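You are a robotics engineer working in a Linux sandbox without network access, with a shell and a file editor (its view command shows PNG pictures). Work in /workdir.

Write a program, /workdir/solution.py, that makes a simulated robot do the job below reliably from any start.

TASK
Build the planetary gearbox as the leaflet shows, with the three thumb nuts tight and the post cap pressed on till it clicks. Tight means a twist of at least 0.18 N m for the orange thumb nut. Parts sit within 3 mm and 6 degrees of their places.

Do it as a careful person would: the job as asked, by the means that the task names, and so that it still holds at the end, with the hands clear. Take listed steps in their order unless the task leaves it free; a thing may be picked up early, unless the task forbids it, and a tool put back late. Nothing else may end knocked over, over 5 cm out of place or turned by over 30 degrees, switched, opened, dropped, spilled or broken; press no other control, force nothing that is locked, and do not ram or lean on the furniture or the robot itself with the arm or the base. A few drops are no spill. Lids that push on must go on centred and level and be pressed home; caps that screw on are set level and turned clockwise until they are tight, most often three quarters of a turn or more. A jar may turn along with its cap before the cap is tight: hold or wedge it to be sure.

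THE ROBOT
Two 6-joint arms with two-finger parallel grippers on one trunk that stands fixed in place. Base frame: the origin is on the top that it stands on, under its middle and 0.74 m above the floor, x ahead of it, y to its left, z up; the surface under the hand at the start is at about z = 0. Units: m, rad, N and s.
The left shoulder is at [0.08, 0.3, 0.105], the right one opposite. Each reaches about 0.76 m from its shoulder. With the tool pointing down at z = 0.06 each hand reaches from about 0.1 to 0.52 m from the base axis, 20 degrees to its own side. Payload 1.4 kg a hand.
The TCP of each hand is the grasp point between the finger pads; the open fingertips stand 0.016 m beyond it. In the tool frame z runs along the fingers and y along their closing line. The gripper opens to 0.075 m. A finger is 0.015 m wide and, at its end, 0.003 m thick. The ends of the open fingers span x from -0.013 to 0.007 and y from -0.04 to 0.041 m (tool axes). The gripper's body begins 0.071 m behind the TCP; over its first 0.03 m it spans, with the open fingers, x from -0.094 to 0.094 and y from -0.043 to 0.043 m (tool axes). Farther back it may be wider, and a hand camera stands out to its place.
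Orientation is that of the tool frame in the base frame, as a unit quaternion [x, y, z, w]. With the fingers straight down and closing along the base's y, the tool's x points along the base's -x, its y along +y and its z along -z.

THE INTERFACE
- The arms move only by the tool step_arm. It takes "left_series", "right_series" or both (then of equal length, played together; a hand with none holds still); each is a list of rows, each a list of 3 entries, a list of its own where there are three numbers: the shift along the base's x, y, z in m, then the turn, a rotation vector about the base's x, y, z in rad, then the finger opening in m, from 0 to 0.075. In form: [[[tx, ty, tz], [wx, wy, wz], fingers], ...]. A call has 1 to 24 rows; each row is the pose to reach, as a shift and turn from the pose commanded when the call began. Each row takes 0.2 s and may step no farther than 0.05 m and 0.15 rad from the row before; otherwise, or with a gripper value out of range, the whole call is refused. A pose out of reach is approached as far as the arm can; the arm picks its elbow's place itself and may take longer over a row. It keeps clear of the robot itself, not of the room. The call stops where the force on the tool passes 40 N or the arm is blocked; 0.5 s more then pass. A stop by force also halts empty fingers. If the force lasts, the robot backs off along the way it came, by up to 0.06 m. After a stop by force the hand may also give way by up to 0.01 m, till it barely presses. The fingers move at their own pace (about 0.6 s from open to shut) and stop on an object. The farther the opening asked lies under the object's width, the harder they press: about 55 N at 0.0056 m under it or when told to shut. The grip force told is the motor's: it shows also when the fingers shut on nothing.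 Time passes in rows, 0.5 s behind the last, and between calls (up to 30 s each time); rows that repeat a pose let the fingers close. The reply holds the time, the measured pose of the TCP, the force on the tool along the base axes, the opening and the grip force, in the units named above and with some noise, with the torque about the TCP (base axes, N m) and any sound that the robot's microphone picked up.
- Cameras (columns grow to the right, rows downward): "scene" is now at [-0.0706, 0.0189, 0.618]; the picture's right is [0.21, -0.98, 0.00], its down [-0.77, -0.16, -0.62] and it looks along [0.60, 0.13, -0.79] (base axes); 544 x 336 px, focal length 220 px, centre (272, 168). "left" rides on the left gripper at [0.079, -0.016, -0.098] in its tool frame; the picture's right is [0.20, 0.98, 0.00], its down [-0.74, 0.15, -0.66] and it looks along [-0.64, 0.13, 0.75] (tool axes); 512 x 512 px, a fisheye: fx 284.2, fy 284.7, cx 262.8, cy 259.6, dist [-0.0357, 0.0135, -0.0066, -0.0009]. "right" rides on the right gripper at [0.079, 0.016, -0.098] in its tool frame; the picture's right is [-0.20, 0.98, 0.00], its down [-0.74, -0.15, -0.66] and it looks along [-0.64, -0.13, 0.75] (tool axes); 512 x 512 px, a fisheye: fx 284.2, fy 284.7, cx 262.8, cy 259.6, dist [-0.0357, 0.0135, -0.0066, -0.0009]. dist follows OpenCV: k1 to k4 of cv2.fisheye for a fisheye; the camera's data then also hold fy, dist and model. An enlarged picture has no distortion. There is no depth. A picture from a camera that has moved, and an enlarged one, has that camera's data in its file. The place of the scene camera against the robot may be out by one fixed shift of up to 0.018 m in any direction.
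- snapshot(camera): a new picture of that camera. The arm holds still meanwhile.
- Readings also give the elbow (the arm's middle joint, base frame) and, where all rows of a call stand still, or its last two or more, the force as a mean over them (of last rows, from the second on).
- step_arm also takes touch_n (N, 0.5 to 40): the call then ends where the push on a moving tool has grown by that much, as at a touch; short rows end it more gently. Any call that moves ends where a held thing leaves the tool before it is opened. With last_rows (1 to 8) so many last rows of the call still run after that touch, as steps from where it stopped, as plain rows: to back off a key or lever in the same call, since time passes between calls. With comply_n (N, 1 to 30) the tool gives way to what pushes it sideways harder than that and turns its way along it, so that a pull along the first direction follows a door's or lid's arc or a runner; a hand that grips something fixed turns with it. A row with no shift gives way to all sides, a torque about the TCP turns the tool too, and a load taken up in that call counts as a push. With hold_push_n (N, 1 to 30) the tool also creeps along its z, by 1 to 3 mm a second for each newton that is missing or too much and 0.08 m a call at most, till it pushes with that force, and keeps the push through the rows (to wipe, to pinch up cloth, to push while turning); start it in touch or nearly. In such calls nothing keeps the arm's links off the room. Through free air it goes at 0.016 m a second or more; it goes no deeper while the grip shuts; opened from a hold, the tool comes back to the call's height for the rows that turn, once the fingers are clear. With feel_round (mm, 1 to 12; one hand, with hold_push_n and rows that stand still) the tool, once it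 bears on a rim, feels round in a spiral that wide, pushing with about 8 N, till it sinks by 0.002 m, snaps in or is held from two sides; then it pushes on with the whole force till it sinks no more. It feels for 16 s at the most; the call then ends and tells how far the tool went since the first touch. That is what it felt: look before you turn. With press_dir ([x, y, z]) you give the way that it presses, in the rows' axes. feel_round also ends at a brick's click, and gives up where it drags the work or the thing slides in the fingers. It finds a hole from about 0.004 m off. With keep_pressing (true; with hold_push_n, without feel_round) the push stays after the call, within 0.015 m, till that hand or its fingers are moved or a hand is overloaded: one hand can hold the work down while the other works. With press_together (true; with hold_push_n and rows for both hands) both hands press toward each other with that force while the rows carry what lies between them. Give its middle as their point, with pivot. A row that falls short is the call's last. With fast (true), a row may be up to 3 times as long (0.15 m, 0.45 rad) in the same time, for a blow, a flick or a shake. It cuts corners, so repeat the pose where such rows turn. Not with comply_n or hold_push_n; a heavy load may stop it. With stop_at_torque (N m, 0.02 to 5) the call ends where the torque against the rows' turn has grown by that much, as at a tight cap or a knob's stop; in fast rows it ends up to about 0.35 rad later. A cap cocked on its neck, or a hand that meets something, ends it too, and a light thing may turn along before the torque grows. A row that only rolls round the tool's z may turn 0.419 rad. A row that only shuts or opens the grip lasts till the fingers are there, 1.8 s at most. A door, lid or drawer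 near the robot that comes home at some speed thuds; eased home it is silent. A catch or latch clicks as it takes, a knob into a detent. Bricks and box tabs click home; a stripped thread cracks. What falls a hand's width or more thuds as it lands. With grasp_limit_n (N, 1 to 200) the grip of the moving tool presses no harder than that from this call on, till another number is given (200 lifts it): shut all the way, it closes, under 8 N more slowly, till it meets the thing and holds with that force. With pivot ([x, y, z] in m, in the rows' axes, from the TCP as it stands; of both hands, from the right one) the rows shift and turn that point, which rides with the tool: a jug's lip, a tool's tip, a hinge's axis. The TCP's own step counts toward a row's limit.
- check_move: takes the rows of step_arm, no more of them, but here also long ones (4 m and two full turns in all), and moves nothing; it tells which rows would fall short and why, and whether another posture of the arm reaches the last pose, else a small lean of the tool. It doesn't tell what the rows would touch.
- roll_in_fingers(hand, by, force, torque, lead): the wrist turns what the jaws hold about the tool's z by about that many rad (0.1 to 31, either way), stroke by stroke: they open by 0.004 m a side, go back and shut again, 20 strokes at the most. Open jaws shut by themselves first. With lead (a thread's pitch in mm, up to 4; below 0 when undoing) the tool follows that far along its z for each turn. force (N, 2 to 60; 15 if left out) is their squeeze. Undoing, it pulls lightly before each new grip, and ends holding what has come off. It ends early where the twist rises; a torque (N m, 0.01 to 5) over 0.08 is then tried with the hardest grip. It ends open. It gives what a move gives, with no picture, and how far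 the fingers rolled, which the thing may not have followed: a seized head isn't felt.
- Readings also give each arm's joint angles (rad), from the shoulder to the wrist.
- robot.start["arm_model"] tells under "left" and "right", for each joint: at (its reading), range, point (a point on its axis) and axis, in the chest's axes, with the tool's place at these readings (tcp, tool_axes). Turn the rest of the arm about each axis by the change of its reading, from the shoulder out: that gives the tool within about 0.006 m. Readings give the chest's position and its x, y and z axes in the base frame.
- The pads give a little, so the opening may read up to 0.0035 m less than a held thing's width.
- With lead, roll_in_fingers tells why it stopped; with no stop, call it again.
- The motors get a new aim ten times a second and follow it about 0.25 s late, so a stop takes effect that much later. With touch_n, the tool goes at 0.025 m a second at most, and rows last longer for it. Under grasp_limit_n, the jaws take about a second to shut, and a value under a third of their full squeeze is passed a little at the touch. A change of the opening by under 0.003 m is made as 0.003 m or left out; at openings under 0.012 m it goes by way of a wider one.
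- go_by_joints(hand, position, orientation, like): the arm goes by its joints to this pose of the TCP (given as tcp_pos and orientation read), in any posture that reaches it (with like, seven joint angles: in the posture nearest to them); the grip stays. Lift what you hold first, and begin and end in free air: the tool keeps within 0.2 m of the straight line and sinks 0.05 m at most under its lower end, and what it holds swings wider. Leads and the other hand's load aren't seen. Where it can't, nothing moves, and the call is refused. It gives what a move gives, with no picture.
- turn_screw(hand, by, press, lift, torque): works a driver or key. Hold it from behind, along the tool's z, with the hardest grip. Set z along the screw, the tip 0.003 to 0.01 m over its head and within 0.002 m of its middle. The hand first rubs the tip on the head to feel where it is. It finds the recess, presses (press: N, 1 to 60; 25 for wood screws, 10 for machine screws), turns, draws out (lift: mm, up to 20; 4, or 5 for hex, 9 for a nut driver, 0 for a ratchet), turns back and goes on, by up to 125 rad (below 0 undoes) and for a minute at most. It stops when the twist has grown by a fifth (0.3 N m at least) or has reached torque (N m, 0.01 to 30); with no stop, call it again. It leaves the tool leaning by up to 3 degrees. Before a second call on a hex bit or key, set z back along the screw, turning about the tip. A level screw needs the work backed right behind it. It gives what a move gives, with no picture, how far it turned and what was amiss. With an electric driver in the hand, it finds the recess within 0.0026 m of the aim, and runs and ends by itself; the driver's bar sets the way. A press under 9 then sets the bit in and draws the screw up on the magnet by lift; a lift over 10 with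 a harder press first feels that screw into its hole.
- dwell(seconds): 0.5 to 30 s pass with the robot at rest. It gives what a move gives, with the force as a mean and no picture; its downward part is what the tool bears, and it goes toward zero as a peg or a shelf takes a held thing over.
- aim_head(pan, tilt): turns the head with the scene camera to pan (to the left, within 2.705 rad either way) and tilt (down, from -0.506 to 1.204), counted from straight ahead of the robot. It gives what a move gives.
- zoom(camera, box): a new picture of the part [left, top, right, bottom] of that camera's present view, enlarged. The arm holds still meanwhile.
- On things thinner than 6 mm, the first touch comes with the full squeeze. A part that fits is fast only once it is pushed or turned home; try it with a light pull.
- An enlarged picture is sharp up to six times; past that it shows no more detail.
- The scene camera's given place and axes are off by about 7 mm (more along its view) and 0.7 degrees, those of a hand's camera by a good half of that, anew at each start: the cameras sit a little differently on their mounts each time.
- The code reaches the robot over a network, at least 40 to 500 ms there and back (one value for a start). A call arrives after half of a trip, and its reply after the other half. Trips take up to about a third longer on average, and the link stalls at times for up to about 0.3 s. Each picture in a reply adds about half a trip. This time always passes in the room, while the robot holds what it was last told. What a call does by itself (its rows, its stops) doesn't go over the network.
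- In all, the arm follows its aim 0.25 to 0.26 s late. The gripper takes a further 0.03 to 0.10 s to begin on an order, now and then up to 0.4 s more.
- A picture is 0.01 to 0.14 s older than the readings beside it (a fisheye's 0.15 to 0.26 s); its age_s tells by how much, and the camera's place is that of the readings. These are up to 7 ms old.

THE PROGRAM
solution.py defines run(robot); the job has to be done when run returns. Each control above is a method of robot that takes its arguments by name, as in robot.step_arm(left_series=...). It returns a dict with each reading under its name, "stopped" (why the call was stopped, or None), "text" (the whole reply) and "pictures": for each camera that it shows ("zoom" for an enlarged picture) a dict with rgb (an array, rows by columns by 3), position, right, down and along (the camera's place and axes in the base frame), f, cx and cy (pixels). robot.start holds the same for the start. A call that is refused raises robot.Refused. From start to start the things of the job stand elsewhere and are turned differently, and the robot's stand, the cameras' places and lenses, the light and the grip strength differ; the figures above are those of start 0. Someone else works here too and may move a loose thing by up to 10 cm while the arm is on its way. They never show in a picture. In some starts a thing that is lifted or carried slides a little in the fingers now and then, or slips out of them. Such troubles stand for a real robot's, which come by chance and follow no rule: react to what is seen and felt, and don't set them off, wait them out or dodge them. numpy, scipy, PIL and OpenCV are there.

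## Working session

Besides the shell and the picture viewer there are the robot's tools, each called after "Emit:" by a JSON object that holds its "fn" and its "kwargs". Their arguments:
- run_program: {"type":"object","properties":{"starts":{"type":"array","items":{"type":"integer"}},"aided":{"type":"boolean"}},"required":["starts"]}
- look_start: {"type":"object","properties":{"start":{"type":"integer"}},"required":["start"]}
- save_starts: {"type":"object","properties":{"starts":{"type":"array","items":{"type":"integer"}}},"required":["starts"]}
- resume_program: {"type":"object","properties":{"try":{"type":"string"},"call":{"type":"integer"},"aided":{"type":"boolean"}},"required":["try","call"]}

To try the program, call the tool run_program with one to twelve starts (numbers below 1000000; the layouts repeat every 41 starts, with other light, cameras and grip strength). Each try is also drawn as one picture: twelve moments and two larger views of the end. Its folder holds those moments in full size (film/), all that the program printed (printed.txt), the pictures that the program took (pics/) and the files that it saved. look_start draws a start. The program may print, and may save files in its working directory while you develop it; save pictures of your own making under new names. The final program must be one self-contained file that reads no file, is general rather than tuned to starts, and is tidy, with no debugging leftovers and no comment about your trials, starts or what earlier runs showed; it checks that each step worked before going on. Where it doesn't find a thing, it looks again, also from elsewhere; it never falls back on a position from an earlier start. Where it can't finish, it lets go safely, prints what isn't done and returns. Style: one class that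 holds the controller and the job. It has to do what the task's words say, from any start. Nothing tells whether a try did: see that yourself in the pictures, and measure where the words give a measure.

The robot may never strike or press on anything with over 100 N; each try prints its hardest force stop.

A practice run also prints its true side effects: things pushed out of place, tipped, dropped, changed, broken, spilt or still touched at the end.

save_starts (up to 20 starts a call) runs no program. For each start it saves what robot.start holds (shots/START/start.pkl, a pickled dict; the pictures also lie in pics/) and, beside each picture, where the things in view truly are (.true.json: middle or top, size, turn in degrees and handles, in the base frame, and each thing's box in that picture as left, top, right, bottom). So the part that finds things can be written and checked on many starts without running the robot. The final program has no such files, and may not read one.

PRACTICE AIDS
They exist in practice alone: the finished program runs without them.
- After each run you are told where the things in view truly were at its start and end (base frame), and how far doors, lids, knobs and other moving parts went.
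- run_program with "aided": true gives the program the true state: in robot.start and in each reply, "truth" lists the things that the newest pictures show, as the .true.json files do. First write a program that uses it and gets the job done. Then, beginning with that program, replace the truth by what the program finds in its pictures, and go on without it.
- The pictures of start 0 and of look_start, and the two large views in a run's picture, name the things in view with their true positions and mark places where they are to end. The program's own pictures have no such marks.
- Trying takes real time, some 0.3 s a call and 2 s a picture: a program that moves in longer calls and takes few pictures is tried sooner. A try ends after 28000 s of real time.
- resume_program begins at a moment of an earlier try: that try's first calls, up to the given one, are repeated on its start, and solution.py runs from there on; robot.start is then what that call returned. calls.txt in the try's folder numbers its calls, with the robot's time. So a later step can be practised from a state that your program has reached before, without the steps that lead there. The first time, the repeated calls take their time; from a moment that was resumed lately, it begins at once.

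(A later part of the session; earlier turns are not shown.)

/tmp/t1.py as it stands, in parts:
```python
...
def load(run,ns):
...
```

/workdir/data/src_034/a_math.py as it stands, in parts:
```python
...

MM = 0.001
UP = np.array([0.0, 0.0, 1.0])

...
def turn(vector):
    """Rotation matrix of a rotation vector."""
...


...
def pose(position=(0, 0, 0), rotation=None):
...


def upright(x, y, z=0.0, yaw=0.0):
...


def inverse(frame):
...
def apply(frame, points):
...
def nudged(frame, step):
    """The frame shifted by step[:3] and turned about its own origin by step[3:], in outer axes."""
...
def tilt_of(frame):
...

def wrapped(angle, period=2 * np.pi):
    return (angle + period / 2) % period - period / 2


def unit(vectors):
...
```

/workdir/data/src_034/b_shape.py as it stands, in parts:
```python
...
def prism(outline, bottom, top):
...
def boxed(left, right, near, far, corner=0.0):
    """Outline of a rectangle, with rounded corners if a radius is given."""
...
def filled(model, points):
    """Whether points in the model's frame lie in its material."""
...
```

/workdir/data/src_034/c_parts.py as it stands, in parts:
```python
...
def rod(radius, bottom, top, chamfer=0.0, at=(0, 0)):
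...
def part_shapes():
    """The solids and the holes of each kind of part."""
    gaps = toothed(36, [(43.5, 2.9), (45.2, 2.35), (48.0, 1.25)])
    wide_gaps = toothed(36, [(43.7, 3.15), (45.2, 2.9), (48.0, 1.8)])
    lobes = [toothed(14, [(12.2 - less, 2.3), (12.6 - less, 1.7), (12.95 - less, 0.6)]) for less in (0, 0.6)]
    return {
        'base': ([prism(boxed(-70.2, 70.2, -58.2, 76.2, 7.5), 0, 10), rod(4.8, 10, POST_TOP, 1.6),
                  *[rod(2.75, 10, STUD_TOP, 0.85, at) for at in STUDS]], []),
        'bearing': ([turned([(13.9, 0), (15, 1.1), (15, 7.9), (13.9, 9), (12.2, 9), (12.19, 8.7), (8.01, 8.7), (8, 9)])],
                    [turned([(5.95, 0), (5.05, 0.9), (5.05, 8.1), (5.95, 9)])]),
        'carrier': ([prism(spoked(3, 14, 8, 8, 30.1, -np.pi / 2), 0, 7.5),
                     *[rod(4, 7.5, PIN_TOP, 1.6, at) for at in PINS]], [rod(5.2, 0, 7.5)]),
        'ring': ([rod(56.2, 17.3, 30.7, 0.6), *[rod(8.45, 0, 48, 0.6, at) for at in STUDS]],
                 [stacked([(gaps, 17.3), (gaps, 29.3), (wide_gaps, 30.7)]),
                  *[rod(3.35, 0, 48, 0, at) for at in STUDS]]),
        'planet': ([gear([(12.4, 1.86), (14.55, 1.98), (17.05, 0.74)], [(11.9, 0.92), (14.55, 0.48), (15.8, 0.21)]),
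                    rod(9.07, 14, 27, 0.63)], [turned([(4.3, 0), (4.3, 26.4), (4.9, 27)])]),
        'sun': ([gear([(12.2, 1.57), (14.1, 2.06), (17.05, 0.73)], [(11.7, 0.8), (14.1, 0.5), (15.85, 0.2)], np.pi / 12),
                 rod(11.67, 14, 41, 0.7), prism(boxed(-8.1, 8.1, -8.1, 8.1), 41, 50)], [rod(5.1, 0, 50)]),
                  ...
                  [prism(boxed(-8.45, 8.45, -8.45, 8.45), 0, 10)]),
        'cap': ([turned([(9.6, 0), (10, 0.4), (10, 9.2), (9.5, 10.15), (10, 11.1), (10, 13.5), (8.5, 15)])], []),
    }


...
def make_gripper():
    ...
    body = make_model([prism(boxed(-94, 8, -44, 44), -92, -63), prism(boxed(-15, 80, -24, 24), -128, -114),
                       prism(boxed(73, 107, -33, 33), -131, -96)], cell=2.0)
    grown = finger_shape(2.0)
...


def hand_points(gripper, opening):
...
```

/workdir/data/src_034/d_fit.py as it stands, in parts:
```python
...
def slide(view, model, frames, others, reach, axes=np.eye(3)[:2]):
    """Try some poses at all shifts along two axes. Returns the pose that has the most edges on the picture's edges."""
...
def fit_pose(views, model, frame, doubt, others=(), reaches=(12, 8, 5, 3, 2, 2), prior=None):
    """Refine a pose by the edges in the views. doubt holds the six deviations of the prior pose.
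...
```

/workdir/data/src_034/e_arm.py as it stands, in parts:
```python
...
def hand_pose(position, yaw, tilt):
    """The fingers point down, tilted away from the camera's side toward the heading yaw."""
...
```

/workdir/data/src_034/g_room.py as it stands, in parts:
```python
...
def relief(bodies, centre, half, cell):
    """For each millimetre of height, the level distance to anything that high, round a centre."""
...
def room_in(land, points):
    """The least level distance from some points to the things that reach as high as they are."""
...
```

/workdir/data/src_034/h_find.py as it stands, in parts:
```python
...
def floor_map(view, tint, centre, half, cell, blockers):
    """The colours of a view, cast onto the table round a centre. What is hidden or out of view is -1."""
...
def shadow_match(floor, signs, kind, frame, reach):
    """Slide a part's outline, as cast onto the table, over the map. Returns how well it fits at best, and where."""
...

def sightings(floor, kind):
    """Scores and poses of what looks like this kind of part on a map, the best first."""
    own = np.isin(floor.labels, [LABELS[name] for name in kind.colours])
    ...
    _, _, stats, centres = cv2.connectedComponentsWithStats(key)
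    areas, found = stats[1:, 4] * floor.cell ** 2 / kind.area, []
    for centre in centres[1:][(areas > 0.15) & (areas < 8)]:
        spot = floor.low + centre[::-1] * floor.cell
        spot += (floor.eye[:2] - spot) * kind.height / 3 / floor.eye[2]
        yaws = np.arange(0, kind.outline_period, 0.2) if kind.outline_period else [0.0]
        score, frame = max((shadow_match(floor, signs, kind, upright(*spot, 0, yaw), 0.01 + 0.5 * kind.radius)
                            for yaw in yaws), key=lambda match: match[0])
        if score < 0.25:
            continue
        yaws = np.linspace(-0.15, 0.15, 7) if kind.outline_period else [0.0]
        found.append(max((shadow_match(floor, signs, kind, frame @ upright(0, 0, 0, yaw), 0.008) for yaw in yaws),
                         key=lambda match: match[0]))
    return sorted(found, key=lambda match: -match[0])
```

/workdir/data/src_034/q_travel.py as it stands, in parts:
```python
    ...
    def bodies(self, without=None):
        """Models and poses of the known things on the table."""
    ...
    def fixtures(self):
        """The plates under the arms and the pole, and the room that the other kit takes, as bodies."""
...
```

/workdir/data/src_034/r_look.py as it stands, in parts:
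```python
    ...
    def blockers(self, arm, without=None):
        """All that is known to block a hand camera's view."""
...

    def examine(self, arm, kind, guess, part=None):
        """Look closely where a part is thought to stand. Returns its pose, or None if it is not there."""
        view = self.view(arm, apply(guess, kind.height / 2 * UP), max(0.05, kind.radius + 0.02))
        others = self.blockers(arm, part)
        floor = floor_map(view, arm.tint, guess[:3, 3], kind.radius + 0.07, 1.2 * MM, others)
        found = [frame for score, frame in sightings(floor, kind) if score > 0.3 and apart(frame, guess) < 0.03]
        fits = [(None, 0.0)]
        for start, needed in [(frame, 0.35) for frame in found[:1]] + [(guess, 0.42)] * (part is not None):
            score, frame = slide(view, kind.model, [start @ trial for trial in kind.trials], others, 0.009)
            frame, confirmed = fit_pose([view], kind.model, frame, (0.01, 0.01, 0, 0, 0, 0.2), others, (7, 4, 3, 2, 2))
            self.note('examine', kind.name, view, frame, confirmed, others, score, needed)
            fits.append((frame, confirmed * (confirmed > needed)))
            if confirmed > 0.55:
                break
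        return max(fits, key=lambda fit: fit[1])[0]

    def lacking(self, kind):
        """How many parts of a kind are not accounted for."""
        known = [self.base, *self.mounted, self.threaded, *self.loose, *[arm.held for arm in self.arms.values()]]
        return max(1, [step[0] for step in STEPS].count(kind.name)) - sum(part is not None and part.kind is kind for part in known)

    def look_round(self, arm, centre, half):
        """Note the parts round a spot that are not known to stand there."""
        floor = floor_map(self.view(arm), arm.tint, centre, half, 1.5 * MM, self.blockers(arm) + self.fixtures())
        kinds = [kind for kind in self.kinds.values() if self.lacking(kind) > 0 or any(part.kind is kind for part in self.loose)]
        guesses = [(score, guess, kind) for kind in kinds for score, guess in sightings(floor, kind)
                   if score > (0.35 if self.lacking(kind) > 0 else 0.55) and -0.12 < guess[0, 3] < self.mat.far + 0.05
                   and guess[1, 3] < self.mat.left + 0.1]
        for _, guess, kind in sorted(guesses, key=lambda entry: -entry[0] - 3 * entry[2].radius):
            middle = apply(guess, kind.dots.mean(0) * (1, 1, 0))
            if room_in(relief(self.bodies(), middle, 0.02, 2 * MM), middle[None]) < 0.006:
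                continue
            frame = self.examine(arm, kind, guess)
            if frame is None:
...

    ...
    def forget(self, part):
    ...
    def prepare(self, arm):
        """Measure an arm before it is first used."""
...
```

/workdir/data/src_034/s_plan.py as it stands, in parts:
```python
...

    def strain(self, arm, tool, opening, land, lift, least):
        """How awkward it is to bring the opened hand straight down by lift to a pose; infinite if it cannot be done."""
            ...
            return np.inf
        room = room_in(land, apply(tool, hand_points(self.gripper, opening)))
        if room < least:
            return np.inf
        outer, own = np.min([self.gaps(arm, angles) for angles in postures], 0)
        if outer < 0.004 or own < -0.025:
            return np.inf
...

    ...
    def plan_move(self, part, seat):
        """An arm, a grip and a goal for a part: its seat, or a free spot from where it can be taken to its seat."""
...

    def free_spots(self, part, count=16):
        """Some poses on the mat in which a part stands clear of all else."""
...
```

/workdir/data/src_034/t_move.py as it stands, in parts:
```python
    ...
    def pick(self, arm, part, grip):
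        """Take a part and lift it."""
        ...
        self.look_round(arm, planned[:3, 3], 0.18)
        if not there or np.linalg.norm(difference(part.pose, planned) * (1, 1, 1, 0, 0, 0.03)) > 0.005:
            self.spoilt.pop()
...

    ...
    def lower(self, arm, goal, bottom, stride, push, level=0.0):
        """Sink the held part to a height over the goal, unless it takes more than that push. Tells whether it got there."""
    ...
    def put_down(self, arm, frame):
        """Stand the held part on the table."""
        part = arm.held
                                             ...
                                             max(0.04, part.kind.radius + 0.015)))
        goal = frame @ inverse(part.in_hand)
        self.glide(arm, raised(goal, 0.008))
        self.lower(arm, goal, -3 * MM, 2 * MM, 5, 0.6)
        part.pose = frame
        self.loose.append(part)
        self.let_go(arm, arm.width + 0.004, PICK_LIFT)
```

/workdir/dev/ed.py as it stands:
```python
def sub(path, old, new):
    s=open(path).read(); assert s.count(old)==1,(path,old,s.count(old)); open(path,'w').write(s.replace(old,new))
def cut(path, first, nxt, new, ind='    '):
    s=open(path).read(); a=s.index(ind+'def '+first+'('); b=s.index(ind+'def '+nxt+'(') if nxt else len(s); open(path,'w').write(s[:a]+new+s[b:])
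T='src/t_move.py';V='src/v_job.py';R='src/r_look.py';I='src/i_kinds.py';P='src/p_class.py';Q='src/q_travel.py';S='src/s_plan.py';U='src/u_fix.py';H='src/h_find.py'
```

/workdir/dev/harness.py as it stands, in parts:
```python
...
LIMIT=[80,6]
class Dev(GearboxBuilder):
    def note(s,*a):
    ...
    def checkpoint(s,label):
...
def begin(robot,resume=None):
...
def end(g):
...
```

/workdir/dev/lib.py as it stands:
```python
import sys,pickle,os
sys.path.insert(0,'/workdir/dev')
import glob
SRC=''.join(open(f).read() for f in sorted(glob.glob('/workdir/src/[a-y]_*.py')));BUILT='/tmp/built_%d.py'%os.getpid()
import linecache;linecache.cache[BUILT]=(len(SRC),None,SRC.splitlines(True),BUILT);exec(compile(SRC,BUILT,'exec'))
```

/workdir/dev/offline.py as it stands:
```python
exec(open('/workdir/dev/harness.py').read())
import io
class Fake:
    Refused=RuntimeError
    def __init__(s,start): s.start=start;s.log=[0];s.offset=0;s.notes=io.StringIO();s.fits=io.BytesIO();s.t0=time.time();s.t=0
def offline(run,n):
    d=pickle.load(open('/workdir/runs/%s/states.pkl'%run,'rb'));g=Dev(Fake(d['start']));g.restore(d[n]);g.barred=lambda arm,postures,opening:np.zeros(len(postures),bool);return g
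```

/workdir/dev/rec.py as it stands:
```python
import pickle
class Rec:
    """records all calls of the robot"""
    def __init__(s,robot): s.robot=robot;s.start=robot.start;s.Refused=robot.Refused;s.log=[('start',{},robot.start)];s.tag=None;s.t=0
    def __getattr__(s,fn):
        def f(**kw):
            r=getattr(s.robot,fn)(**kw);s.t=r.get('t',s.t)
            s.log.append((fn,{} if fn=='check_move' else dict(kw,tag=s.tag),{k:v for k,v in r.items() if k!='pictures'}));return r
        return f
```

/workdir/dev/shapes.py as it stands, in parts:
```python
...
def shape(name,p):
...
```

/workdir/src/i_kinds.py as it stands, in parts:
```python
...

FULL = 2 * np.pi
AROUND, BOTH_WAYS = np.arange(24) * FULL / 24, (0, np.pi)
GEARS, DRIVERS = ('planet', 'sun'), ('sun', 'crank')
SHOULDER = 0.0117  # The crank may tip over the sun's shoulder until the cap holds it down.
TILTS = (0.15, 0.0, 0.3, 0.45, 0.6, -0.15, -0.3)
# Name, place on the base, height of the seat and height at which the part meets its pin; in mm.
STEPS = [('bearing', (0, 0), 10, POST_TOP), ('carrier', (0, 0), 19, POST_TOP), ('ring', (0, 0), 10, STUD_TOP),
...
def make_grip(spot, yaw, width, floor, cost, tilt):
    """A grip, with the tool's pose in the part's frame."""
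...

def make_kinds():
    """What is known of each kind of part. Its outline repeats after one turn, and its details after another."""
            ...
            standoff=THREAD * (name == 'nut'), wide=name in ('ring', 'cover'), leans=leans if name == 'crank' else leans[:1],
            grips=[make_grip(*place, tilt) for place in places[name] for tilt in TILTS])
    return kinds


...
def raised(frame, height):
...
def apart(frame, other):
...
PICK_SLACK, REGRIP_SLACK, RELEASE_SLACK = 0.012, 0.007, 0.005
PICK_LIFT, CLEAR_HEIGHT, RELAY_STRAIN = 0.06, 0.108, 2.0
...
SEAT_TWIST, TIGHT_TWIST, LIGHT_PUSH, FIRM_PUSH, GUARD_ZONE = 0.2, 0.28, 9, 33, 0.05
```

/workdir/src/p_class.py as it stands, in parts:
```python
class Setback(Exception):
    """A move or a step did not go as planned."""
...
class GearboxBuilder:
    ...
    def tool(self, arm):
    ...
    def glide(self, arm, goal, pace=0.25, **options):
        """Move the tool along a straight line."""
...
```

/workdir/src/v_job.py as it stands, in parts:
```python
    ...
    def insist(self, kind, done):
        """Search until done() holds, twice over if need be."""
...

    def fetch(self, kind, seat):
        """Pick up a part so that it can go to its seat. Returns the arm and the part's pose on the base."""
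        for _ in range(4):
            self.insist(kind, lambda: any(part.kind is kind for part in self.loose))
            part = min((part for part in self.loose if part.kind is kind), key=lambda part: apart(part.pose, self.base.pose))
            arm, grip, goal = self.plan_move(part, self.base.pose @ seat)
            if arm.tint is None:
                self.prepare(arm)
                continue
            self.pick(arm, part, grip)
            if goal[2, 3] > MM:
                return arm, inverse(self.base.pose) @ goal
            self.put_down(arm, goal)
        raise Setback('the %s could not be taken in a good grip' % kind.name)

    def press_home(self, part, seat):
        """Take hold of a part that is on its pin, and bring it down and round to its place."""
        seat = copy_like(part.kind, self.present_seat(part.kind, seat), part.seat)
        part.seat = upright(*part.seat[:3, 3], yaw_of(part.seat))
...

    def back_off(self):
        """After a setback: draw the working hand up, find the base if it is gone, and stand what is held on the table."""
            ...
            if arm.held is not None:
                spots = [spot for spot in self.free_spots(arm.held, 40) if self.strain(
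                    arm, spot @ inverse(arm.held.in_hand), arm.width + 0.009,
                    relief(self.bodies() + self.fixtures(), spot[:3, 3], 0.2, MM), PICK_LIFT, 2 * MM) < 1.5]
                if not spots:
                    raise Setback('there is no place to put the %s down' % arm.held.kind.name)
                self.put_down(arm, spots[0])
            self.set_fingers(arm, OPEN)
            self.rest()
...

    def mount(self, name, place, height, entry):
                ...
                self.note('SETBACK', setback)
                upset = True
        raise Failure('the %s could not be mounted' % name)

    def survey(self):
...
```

```bash
cd /workdir; python - <<'E'
exec(open('dev/ed.py').read())
C='src/c_parts.py'
sub(C,"(10, 13.5), (8.5, 15)])], []),","(10, 13.5), (8.5, 15)])],\n                [rod(4.9, 0, 10)]),")
sub(C,"prism(boxed(73, 107, -33, 33), -131, -96)], cell=2.0)","prism(boxed(73, 107, -33, 33), -131, -96), rod(33, -190, -92, 0, (-44, 0))], cell=2.0)")
sub(H,"def sightings(floor, kind):\n    \"\"\"Scores and poses of what looks like this kind of part on a map, the best first.\"\"\"",
 "def sightings(floor, kind, rest):\n    \"\"\"Scores and poses of what looks like this kind of part, resting in this way, on a map; the best first.\"\"\"")
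sub(H,"""    areas, found = stats[1:, 4] * floor.cell ** 2 / kind.area, []
""","""    areas, found = stats[1:, 4] * floor.cell ** 2 / kind.area, []
    period = FULL if on_its_side(rest) else kind.outline_period
""")
sub(H,"""        yaws = np.arange(0, kind.outline_period, 0.2) if kind.outline_period else [0.0]
        score, frame = max((shadow_match(floor, signs, kind, upright(*spot, 0, yaw), 0.01 + 0.5 * kind.radius)
                            for yaw in yaws), key=lambda match: match[0])
        if score < 0.25:
            continue
        yaws = np.linspace(-0.15, 0.15, 7) if kind.outline_period else [0.0]
        found.append(max((shadow_match(floor, signs, kind, frame @ upright(0, 0, 0, yaw), 0.008) for yaw in yaws),
                         key=lambda match: match[0]))
""","""        score, frame = max((shadow_match(floor, signs, kind, upright(*spot, 0, yaw) @ rest, 0.01 + 0.5 * kind.radius)
                            for yaw in np.arange(0, period or 0.1, 0.2)), key=lambda match: match[0])
        if score > 0.25:
            found.append(max((shadow_match(floor, signs, kind, nudged(frame, yaw * np.eye(6)[5]), 0.008)
                              for yaw in (np.linspace(-0.15, 0.15, 7) if period else [0.0])), key=lambda match: match[0]))
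""")
A='src/a_math.py'
sub(A,"MM = 0.001\n","MM, FULL = 0.001, 2 * np.pi\n")
sub(A,"def wrapped(angle, period=2 * np.pi):","def on_its_side(frame):\n    return 0.1 < tilt_of(frame) < 3\n\n\ndef wrapped(angle, period=FULL):")
sub(I,"FULL = 2 * np.pi\n","")
sub(I,"""TILTS = (0.15, 0.0, 0.3, 0.45, 0.6, -0.15, -0.3)
""","""TILTS, RIGHTING_TILTS = (0.15, 0.0, 0.3, 0.45, 0.6, 0.78, -0.15, -0.3), (0.78, 0.62, 0.4, 0.15, -0.15, -0.4, -0.56)
# How a fallen part can lie: its tilt and the bearing of the side that is down, in degrees.
FALLEN = {'bearing': [(90, 0)], 'carrier': [(100.5, 90)], 'planet': [(90, 15), (118.4, 15), (180, 0)],
          'sun': [(100, 0), (98.4, 30), (98.4, 60)], 'nut': [(39.3, 0), (90, 0), (180, 0)],
          'crank': [(90, 76.8), (90, 283.2), (150, 180)], 'cap': [(90, 0), (180, 0)]}
# Where a fallen part is taken: a point and the width there, in mm.
WAISTS = {'bearing': ((0, 0, 4.5), 30), 'carrier': ((0, -28, 5), 16), 'planet': ((0, 0, 8.5), 33.3),
          'sun': ((0, 0, 30), 23), 'nut': ((0, 0, 10.7), 25.5), 'crank': ((35, 0, 25), 15), 'cap': ((0, 0, 8), 20)}
""")
sub(I,'''def make_kinds():''','''def righting_grips(kind, frame):
    """Grips on a fallen part whose closing line is level and square to the part's axis."""
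    waist, width = WAISTS[kind.name]
    *spot, height = apply(frame, np.multiply(waist, MM)) / MM
    yaws = np.arctan2(frame[1, 2], frame[0, 2]) + (np.array(BOTH_WAYS) if on_its_side(frame) else AROUND)
    grips = [make_grip(spot, yaw, width, max(height - 7, 1.5), 0, tilt) for yaw in yaws for tilt in RIGHTING_TILTS]
    for grip in grips:
        grip.tool = inverse(frame) @ grip.tool
        grip.cost = 3 * abs(np.arctan2(-grip.tool[2, 0], -grip.tool[2, 2]) - 0.11)
    return grips


def lowest(model, frame):
    return apply(frame, model.points)[:, 2].min()


def fallen_pose(model, tilt, bearing):
    """The pose of a part that lies like this, with its middle over the origin."""
    frame = pose(rotation=turn((0, np.radians(tilt), 0)) @ turn((0, 0, -np.radians(bearing))))
    return pose(-np.r_[apply(frame, model.skin.mean(0))[:2], lowest(model, frame)]) @ frame


def make_kinds():''')
sub(I,"""            grips=[make_grip(*place, tilt) for place in places[name] for tilt in TILTS])""",
"""            grips=[make_grip(*place, tilt) for place in places[name] for tilt in TILTS], middle=model.skin.mean(0),
            rests=[np.eye(4)], falls=[fallen_pose(model, *way) for way in FALLEN.get(name, ())])""")
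cut(R,'examine','lacking','''    def examine(self, arm, kind, guess, part=None):
        """Look closely where a part is thought to be. Returns its pose, or None if it is not there."""
        middle = apply(guess, kind.middle)
        view = self.view(arm, middle, max(0.05, kind.radius + 0.02))
        others = self.blockers(arm, part)
        floor = floor_map(view, arm.tint, middle, kind.radius + 0.07, 1.2 * MM, others)
        trials = []
        for rest in kind.rests:
            found = [frame for score, frame in sightings(floor, kind, rest)
                     if score > 0.3 and np.linalg.norm(apply(frame, kind.middle) - middle) < 0.03]
            if found and tilt_of(rest) < 0.1:
                trials.append(([found[0] @ trial for trial in kind.trials], 0.35))
            elif found:
                trials += [([found[0] @ inverse(rest) @ upright(0, 0, 0, way + yaw) @ rest
                             for yaw in np.linspace(-0.6, 0.6, 13)], 0.42) for way in BOTH_WAYS[:1 + on_its_side(rest)]]
        if part is not None:
            trials.append(([guess @ trial for trial in kind.trials] if tilt_of(guess) < 0.1 else [guess], 0.42))
        best = (None, 0.0)
        for frames, needed in trials:
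            score, frame = slide(view, kind.model, frames, others, 0.009)
            frame, confirmed = fit_pose([view], kind.model, frame, (0.01, 0.01, 0, 0, 0, 0.2), others, (7, 4, 3, 2, 2))
            self.note('examine', kind.name, view, frame, confirmed, others, score, needed)
            if confirmed - needed > best[1]:
                best = (frame, confirmed - needed)
            if confirmed > 0.55 and len(kind.rests) == 1:
                break
        return best[0]

''')
sub(R,"""        guesses = [(score, guess, kind) for kind in kinds for score, guess in sightings(floor, kind)
""","""        guesses = [(score, guess, kind) for kind in kinds for rest in kind.rests for score, guess in sightings(floor, kind, rest)
""")
sub(R,"""        for _, guess, kind in sorted(guesses, key=lambda entry: -entry[0] - 3 * entry[2].radius):
            middle = apply(guess, kind.dots.mean(0) * (1, 1, 0))
            if room_in(relief(self.bodies(), middle, 0.02, 2 * MM), middle[None]) < 0.006:
                continue
""","""        examined = []
        for _, guess, kind in sorted(guesses, key=lambda entry: -entry[0] - 3 * entry[2].radius):
            middle = apply(guess, kind.middle) * (1, 1, 0)
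            if room_in(relief(self.bodies(), middle, 0.02, 2 * MM), middle[None]) < 0.006 or any(
                    other is kind and np.linalg.norm(spot - middle) < 0.015 for other, spot in examined):
                continue
            examined.append((kind, middle))
""")
# planning
sub(S,"""        room = room_in(land, apply(tool, hand_points(self.gripper, opening)))
        if room < least:
            return np.inf
""","""        points = apply(tool, hand_points(self.gripper, opening))
        room = room_in(land, points)
        if room < least or np.min(points[:, 2] - 0.1 * np.linalg.norm(points - tool[:3, 3], axis=1)) < -3.5 * MM:
            return np.inf
""")
sub(S,'''    def free_spots(''','''    def plan_righting(self, part):
        """The arm and the grip with which a fallen part can be turned farthest toward upright."""
        land = relief(self.bodies() + self.fixtures(), part.pose[:3, 3], 0.25, 1.5 * MM)
        grips = [grip for grip in righting_grips(part.kind, part.pose)
                 if not filled(part.kind.model, apply(grip.tool, hand_points(self.gripper, grip.width + 2 * MM))).any()]
        options = [(self.strain(arm, part.pose @ grip.tool, grip.width + PICK_SLACK, land, PICK_LIFT, 2.5 * MM) + grip.cost
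                    + 1.5 * (arm.tint is None), arm, grip) for arm in self.arms.values() for grip in grips]
        strain, arm, grip = min(options, key=lambda option: option[0])
        self.note('plan righting', part.kind.name, arm.side, strain, part.pose, part.pose @ grip.tool)
        if strain == np.inf:
            raise Setback('no hand can take the fallen %s' % part.kind.name)
        return arm, grip

    def resting_place(self, arm):
        """A free pose on the mat, as near upright as the hand can bring it, in which to let go of the held part."""
        part, land = arm.held, relief(self.bodies() + self.fixtures(), (0.3, 0.15), 0.6, 3 * MM)
        spots = [spot @ upright(0, 0, 0, yaw) for spot in self.free_spots(part, 24) for yaw in AROUND[::3]]
        axis = part.in_hand[1, :3] * np.sign(part.in_hand[0, 2])
        for lean in np.arange(0, 3, 0.07):
            leaning = pose(rotation=turn(lean * axis))
            leaning = raised(leaning, -lowest(part.kind.model, leaning))
            if tilt_of(leaning @ inverse(part.in_hand)) < 2.25:
                continue
            frames = [spot @ leaning for spot in spots]
            strains = [self.strain(arm, frame @ inverse(part.in_hand), arm.width + 0.009, land, PICK_LIFT, 5 * MM, False)
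                       + lean * abs(frame[:2, 2] @ unit((frame[:3, 3] - arm.shape.foot)[:2])) for frame in frames]
            if min(strains, default=np.inf) < 2.5:
                self.note('resting place', part.kind.name, lean, min(strains), frames[np.argmin(strains)])
                return frames[np.argmin(strains)]
        raise Setback('there is no place to put the %s down' % part.kind.name)

    def free_spots(''')
sub(S,"def strain(self, arm, tool, opening, land, lift, least):","def strain(self, arm, tool, opening, land, lift, least, guarded=True):")
sub(S,"if outer < 0.004 or own < -0.025:","if outer < 0.004 or own < (-0.025 if guarded else GUARD_ZONE):")
sub(V,"""                spots = [spot for spot in self.free_spots(arm.held, 40) if self.strain(
                    arm, spot @ inverse(arm.held.in_hand), arm.width + 0.009,
                    relief(self.bodies() + self.fixtures(), spot[:3, 3], 0.2, MM), PICK_LIFT, 2 * MM) < 1.5]
                if not spots:
                    raise Setback('there is no place to put the %s down' % arm.held.kind.name)
                self.put_down(arm, spots[0])
""","""                self.put_down(arm, self.resting_place(arm))
""")
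cut(V,'fetch','press_home','''    def fetch(self, kind, seat):
        """Pick up a part so that it can go to its seat. Returns the arm and the part's pose on the base."""
        for _ in range(8):
            self.insist(kind, lambda: any(part.kind is kind for part in self.loose))
            part = min((part for part in self.loose if part.kind is kind),
                       key=lambda part: apart(part.pose, self.base.pose) - tilt_of(part.pose))
            fallen = tilt_of(part.pose) > 0.1
            arm, grip, goal = (*self.plan_righting(part), None) if fallen else self.plan_move(part, self.base.pose @ seat)
            if arm.tint is None:
                self.prepare(arm)
                continue
            self.pick(arm, part, grip)
            if not fallen and goal[2, 3] > MM:
                return arm, inverse(self.base.pose) @ goal
            self.put_down(arm, self.resting_place(arm) if fallen else goal)
        raise Setback('the %s could not be taken in a good grip' % kind.name)

''')
sub(V,"""                upset = True
        raise""","""                upset, kind.rests = True, kind.rests[:1] + kind.falls
        raise""")
sub(T,"* (1, 1, 1, 0, 0, 0.03)) > 0.005","* (1, 1, 1, 0.03, 0.03, 0.03)) > 0.005")
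sub(T,"""        goal = frame @ inverse(part.in_hand)
        self.glide(arm, raised(goal, 0.008))
        self.lower(arm, goal, -3 * MM, 2 * MM, 5, 0.6)
        part.pose = frame
        self.loose.append(part)
""","""        goal = frame @ inverse(part.in_hand)
        goal = raised(goal, max(0, -apply(goal, hand_points(self.gripper, arm.width))[:, 2].min()))
        self.glide(arm, raised(goal, 0.008))
        self.lower(arm, goal, -3 * MM, 2 * MM, 5, 0.6)
        part.pose = frame
        self.loose.append(part)
        if tilt_of(frame) > 0.05:
            self.forget(part)
""")
sub(T,'"""Stand the held part on the table."""','"""Stand the held part on the table. One that is let go at a slant has to be looked for again."""')
E
cat > /tmp/t3.py <<'E'
exec(open('/workdir/dev/offline.py').read())
g=offline('034_start85',[n for n in pickle.load(open('/workdir/runs/034_start85/states.pkl','rb')) if n!='start'][0])
import traceback
for name in ('nut','planet','sun','crank','cap','bearing','carrier'):
    k=g.kinds[name];p=[p for p in g.loose if p.kind is k][0];old=p.pose
    for rest in k.falls:
        out=[]
        for yaw in (0,0.8,1.6,2.4,3.2):
            p.pose=upright(*old[:2,3],0,yaw)@rest;t=time.time()
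            try:
                arm,grip=g.plan_righting(p);arm.held=p;p.in_hand=inverse(grip.tool);arm.width=grip.width;g.loose.remove(p) if 0 else None
                g.loose=[q for q in g.loose if q is not p]
                f=g.resting_place(arm);out.append('%s %.0f (%.1fs)'%(arm.side[0],np.degrees(tilt_of(f)),time.time()-t))
            except Setback as e: out.append(str(e)[:12])
            for a in g.arms.values(): a.held=None
            if not any(q is p for q in g.loose): g.loose.append(p)
        print(name,np.round(old[:2,3],2).tolist(),'%.0f'%np.degrees(tilt_of(rest)),out,flush=True)
    p.pose=old
E
timeout 550 python /tmp/t3.py
```

```text
nut [0.45, 0.27] 39 ['there is no ', 'there is no ', 'l 0 (0.3s)', 'l 0 (0.3s)', 'l 0 (0.3s)']
nut [0.45, 0.27] 90 ['there is no ', 'there is no ', 'no hand can ', 'there is no ', 'there is no ']
nut [0.45, 0.27] 180 ['there is no ', 'there is no ', 'there is no ', 'there is no ', 'there is no ']
planet [0.17, 0.47] 90 ['there is no ', 'there is no ', 'there is no ', 'there is no ', 'there is no ']
planet [0.17, 0.47] 118 ['there is no ', 'there is no ', 'there is no ', 'there is no ', 'there is no ']
planet [0.17, 0.47] 180 ['there is no ', 'there is no ', 'there is no ', 'there is no ', 'there is no ']
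sun [0.26, 0.18] 100 ['there is no ', 'there is no ', 'there is no ', 'no hand can ', 'there is no ']
sun [0.26, 0.18] 98 ['there is no ', 'there is no ', 'no hand can ', 'there is no ', 'there is no ']
sun [0.26, 0.18] 98 ['there is no ', 'there is no ', 'no hand can ', 'there is no ', 'there is no ']
crank [0.42, 0.21] 90 ['no hand can ', 'there is no ', 'no hand can ', 'no hand can ', 'no hand can ']
crank [0.42, 0.21] 90 ['there is no ', 'there is no ', 'there is no ', 'no hand can ', 'there is no ']
crank [0.42, 0.21] 150 ['l 152 (0.4s)', 'l 168 (0.4s)', 'l 168 (0.4s)', 'l 160 (0.4s)', 'there is no ']
cap [0.0, 0.42] 90 ['there is no ', 'there is no ', 'there is no ', 'there is no ', 'there is no ']
cap [0.0, 0.42] 180 ['l 168 (0.5s)', 'l 168 (0.5s)', 'l 168 (0.5s)', 'there is no ', 'l 168 (0.6s)']
bearing [0.4, 0.49] 90 ['there is no ', 'there is no ', 'there is no ', 'there is no ', 'there is no ']
carrier [0.28, 0.48] 101 ['there is no ', 'there is no ', 'there is no ', 'there is no ', 'there is no ']
```

```bash
cd /workdir; python - <<'E'
exec(open('dev/ed.py').read())
sub(S,"axis = part.in_hand[1, :3] * np.sign(part.in_hand[0, 2])","axis = part.in_hand[1, :3] * np.copysign(1, -part.in_hand[0, 2])")
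E
timeout 550 python /tmp/t3.py
```

```text
nut [0.45, 0.27] 39 ['l 20 (0.4s)', 'l 20 (0.4s)', 'l 0 (0.4s)', 'l 0 (0.3s)', 'l 0 (0.3s)']
nut [0.45, 0.27] 90 ['l 68 (0.3s)', 'l 68 (0.3s)', 'no hand can ', 'l 12 (0.4s)', 'l 32 (0.4s)']
nut [0.45, 0.27] 180 ['l 108 (0.5s)', 'l 108 (0.5s)', 'l 108 (0.4s)', 'l 108 (0.5s)', 'l 104 (0.4s)']
planet [0.17, 0.47] 90 ['l 24 (0.4s)', 'l 36 (0.3s)', 'l 36 (0.3s)', 'l 16 (0.4s)', 'l 12 (0.4s)']
planet [0.17, 0.47] 118 ['l 52 (0.3s)', 'l 64 (0.3s)', 'l 64 (0.3s)', 'l 40 (0.3s)', 'l 36 (0.4s)']
planet [0.17, 0.47] 180 ['l 100 (0.5s)', 'l 96 (0.5s)', 'l 100 (0.5s)', 'l 96 (0.5s)', 'l 100 (0.5s)']
sun [0.26, 0.18] 100 ['l 44 (0.3s)', 'l 20 (0.3s)', 'r 76 (0.3s)', 'no hand can ', 'l 12 (0.3s)']
sun [0.26, 0.18] 98 ['l 40 (0.3s)', 'l 16 (0.3s)', 'no hand can ', 'l 8 (0.3s)', 'l 8 (0.3s)']
sun [0.26, 0.18] 98 ['l 40 (0.3s)', 'l 16 (0.3s)', 'no hand can ', 'l 8 (0.3s)', 'l 8 (0.3s)']
crank [0.42, 0.21] 90 ['no hand can ', 'l 52 (0.3s)', 'no hand can ', 'no hand can ', 'no hand can ']
crank [0.42, 0.21] 90 ['l 52 (0.3s)', 'l 52 (0.3s)', 'l 12 (0.3s)', 'no hand can ', 'l 24 (0.3s)']
crank [0.42, 0.21] 150 ['l 124 (0.3s)', 'l 108 (0.3s)', 'l 108 (0.3s)', 'l 108 (0.3s)', 'l 76 (0.3s)']
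cap [0.0, 0.42] 90 ['l 20 (0.4s)', 'l 16 (0.4s)', 'l 24 (0.3s)', 'l 40 (0.4s)', 'l 40 (0.4s)']
cap [0.0, 0.42] 180 ['l 116 (0.4s)', 'l 116 (0.4s)', 'l 116 (0.5s)', 'l 104 (0.4s)', 'l 116 (0.5s)']
bearing [0.4, 0.49] 90 ['l 56 (0.3s)', 'l 68 (0.3s)', 'l 40 (0.3s)', 'l 48 (0.4s)', 'l 20 (0.4s)']
carrier [0.28, 0.48] 101 ['l 60 (0.3s)', 'l 60 (0.3s)', 'l 44 (0.3s)', 'l 20 (0.3s)', 'l 16 (0.3s)']
```

```bash
cd /workdir; cat > dev/topple.py <<'E'
def truth_of(g,part_pose):
    T=g.robot.log[-1][2].get('truth') or []
    for fn,kw,r in g.robot.log[::-1]:
        if r.get('truth'): T=r['truth'];break
    t=min(T,key=lambda t:np.linalg.norm(np.array(t['centre'][:2])-part_pose[:2,3]))
    return '%s %s tilt %s yaw %s'%(t['name'],t['centre'],t['tilt'],t['yaw'])
def topple(g,part):
    kind=part.kind;land=relief(g.bodies()+g.fixtures(),part.pose[:3,3],0.25,1.5*MM);arm=g.arms['left'];opts=[]
    for grip in righting_grips(kind,part.pose):
        if filled(kind.model,apply(grip.tool,hand_points(g.gripper,grip.width+2*MM))).any(): continue
        s=g.strain(arm,part.pose@grip.tool,grip.width+PICK_SLACK,land,PICK_LIFT,2.5*MM,False)
        for t2 in (0.74,-0.52):
            f=hand_pose((0,0,0),0,t2)@inverse(grip.tool);opts.append((s*0.3-tilt_of(f),grip,t2))
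    s,grip,t2=min(opts,key=lambda o:o[0])
    if s==np.inf: raise Setback('dev: cannot topple')
    g.pick(arm,part,grip);land=relief(g.bodies()+g.fixtures(),(0.3,0.15),0.6,3*MM);opts=[]
    for spot in g.free_spots(part,24):
        for yaw in AROUND[::2]:
            f=hand_pose((0,0,0),yaw,t2)@part.in_hand;f[:2,3]=spot[:2,3];f=raised(f,-lowest(kind.model,f))
            opts.append((g.strain(arm,f@inverse(part.in_hand),arm.width+0.009,land,PICK_LIFT,5*MM,False)+g.random.uniform(0,1),f))
    s,f=min(opts,key=lambda o:o[0])
    if s==np.inf: raise Setback('dev: no topple spot')
    g.note('TOPPLE',kind.name,f);g.put_down(arm,f)
def refind(g,kind,known):
    g.insist(kind,lambda:g.lacking(kind)<=0)
    part=[p for p in g.loose if p.kind is kind and not any(p is q for q in known)][0]
    g.note('FOUND',kind.name,part.pose,'| truth',truth_of(g,part.pose@pose(kind.middle)));return part
def exercise(g,name,flips):
    kind=g.kinds[name];kind.rests=kind.rests[:1]+kind.falls;g.checkpoint('ex '+name)
    part=min((p for p in g.loose if p.kind is kind),key=lambda p:np.linalg.norm(p.pose[:2,3]-(0.3,0.25)))
    known=[p for p in g.loose if p is not part];g.spoilt=[];g.nset=0
    for k in range(9):
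        try:
            part=refind(g,kind,known)
            if flips:
                topple(g,part);flips-=1
            elif tilt_of(part.pose)>0.1:
                arm,grip=g.plan_righting(part);g.pick(arm,part,grip);g.put_down(arm,g.resting_place(arm))
            else:
                g.note('UPRIGHT',name,k);return
        except Setback as e:
            g.note('SETBACK',e)
            if str(e).startswith('dev:'): flips=0
            if 'no hand' in str(e): return
            g.back_off()
E
cat > solution.py <<'E'
exec(open('/workdir/dev/harness.py').read())
exec(open('/workdir/dev/topple.py').read())
LIMIT[0]=24
def run(robot):
    g=begin(robot)
    try:
        g.survey()
        rng=np.random.default_rng(int(robot.start['pictures']['left']['rgb'].sum()))
        todo=[('nut',int(rng.integers(1,3))),('planet',int(rng.integers(1,3))),('sun',1),('crank',1),('cap',int(rng.integers(1,3)))]
        for k in rng.permutation(5): exercise(g,*todo[k])
    finally: end(g)
E
python -c "
exec(open('solution.py').read())"
```

```text
(no output)
```

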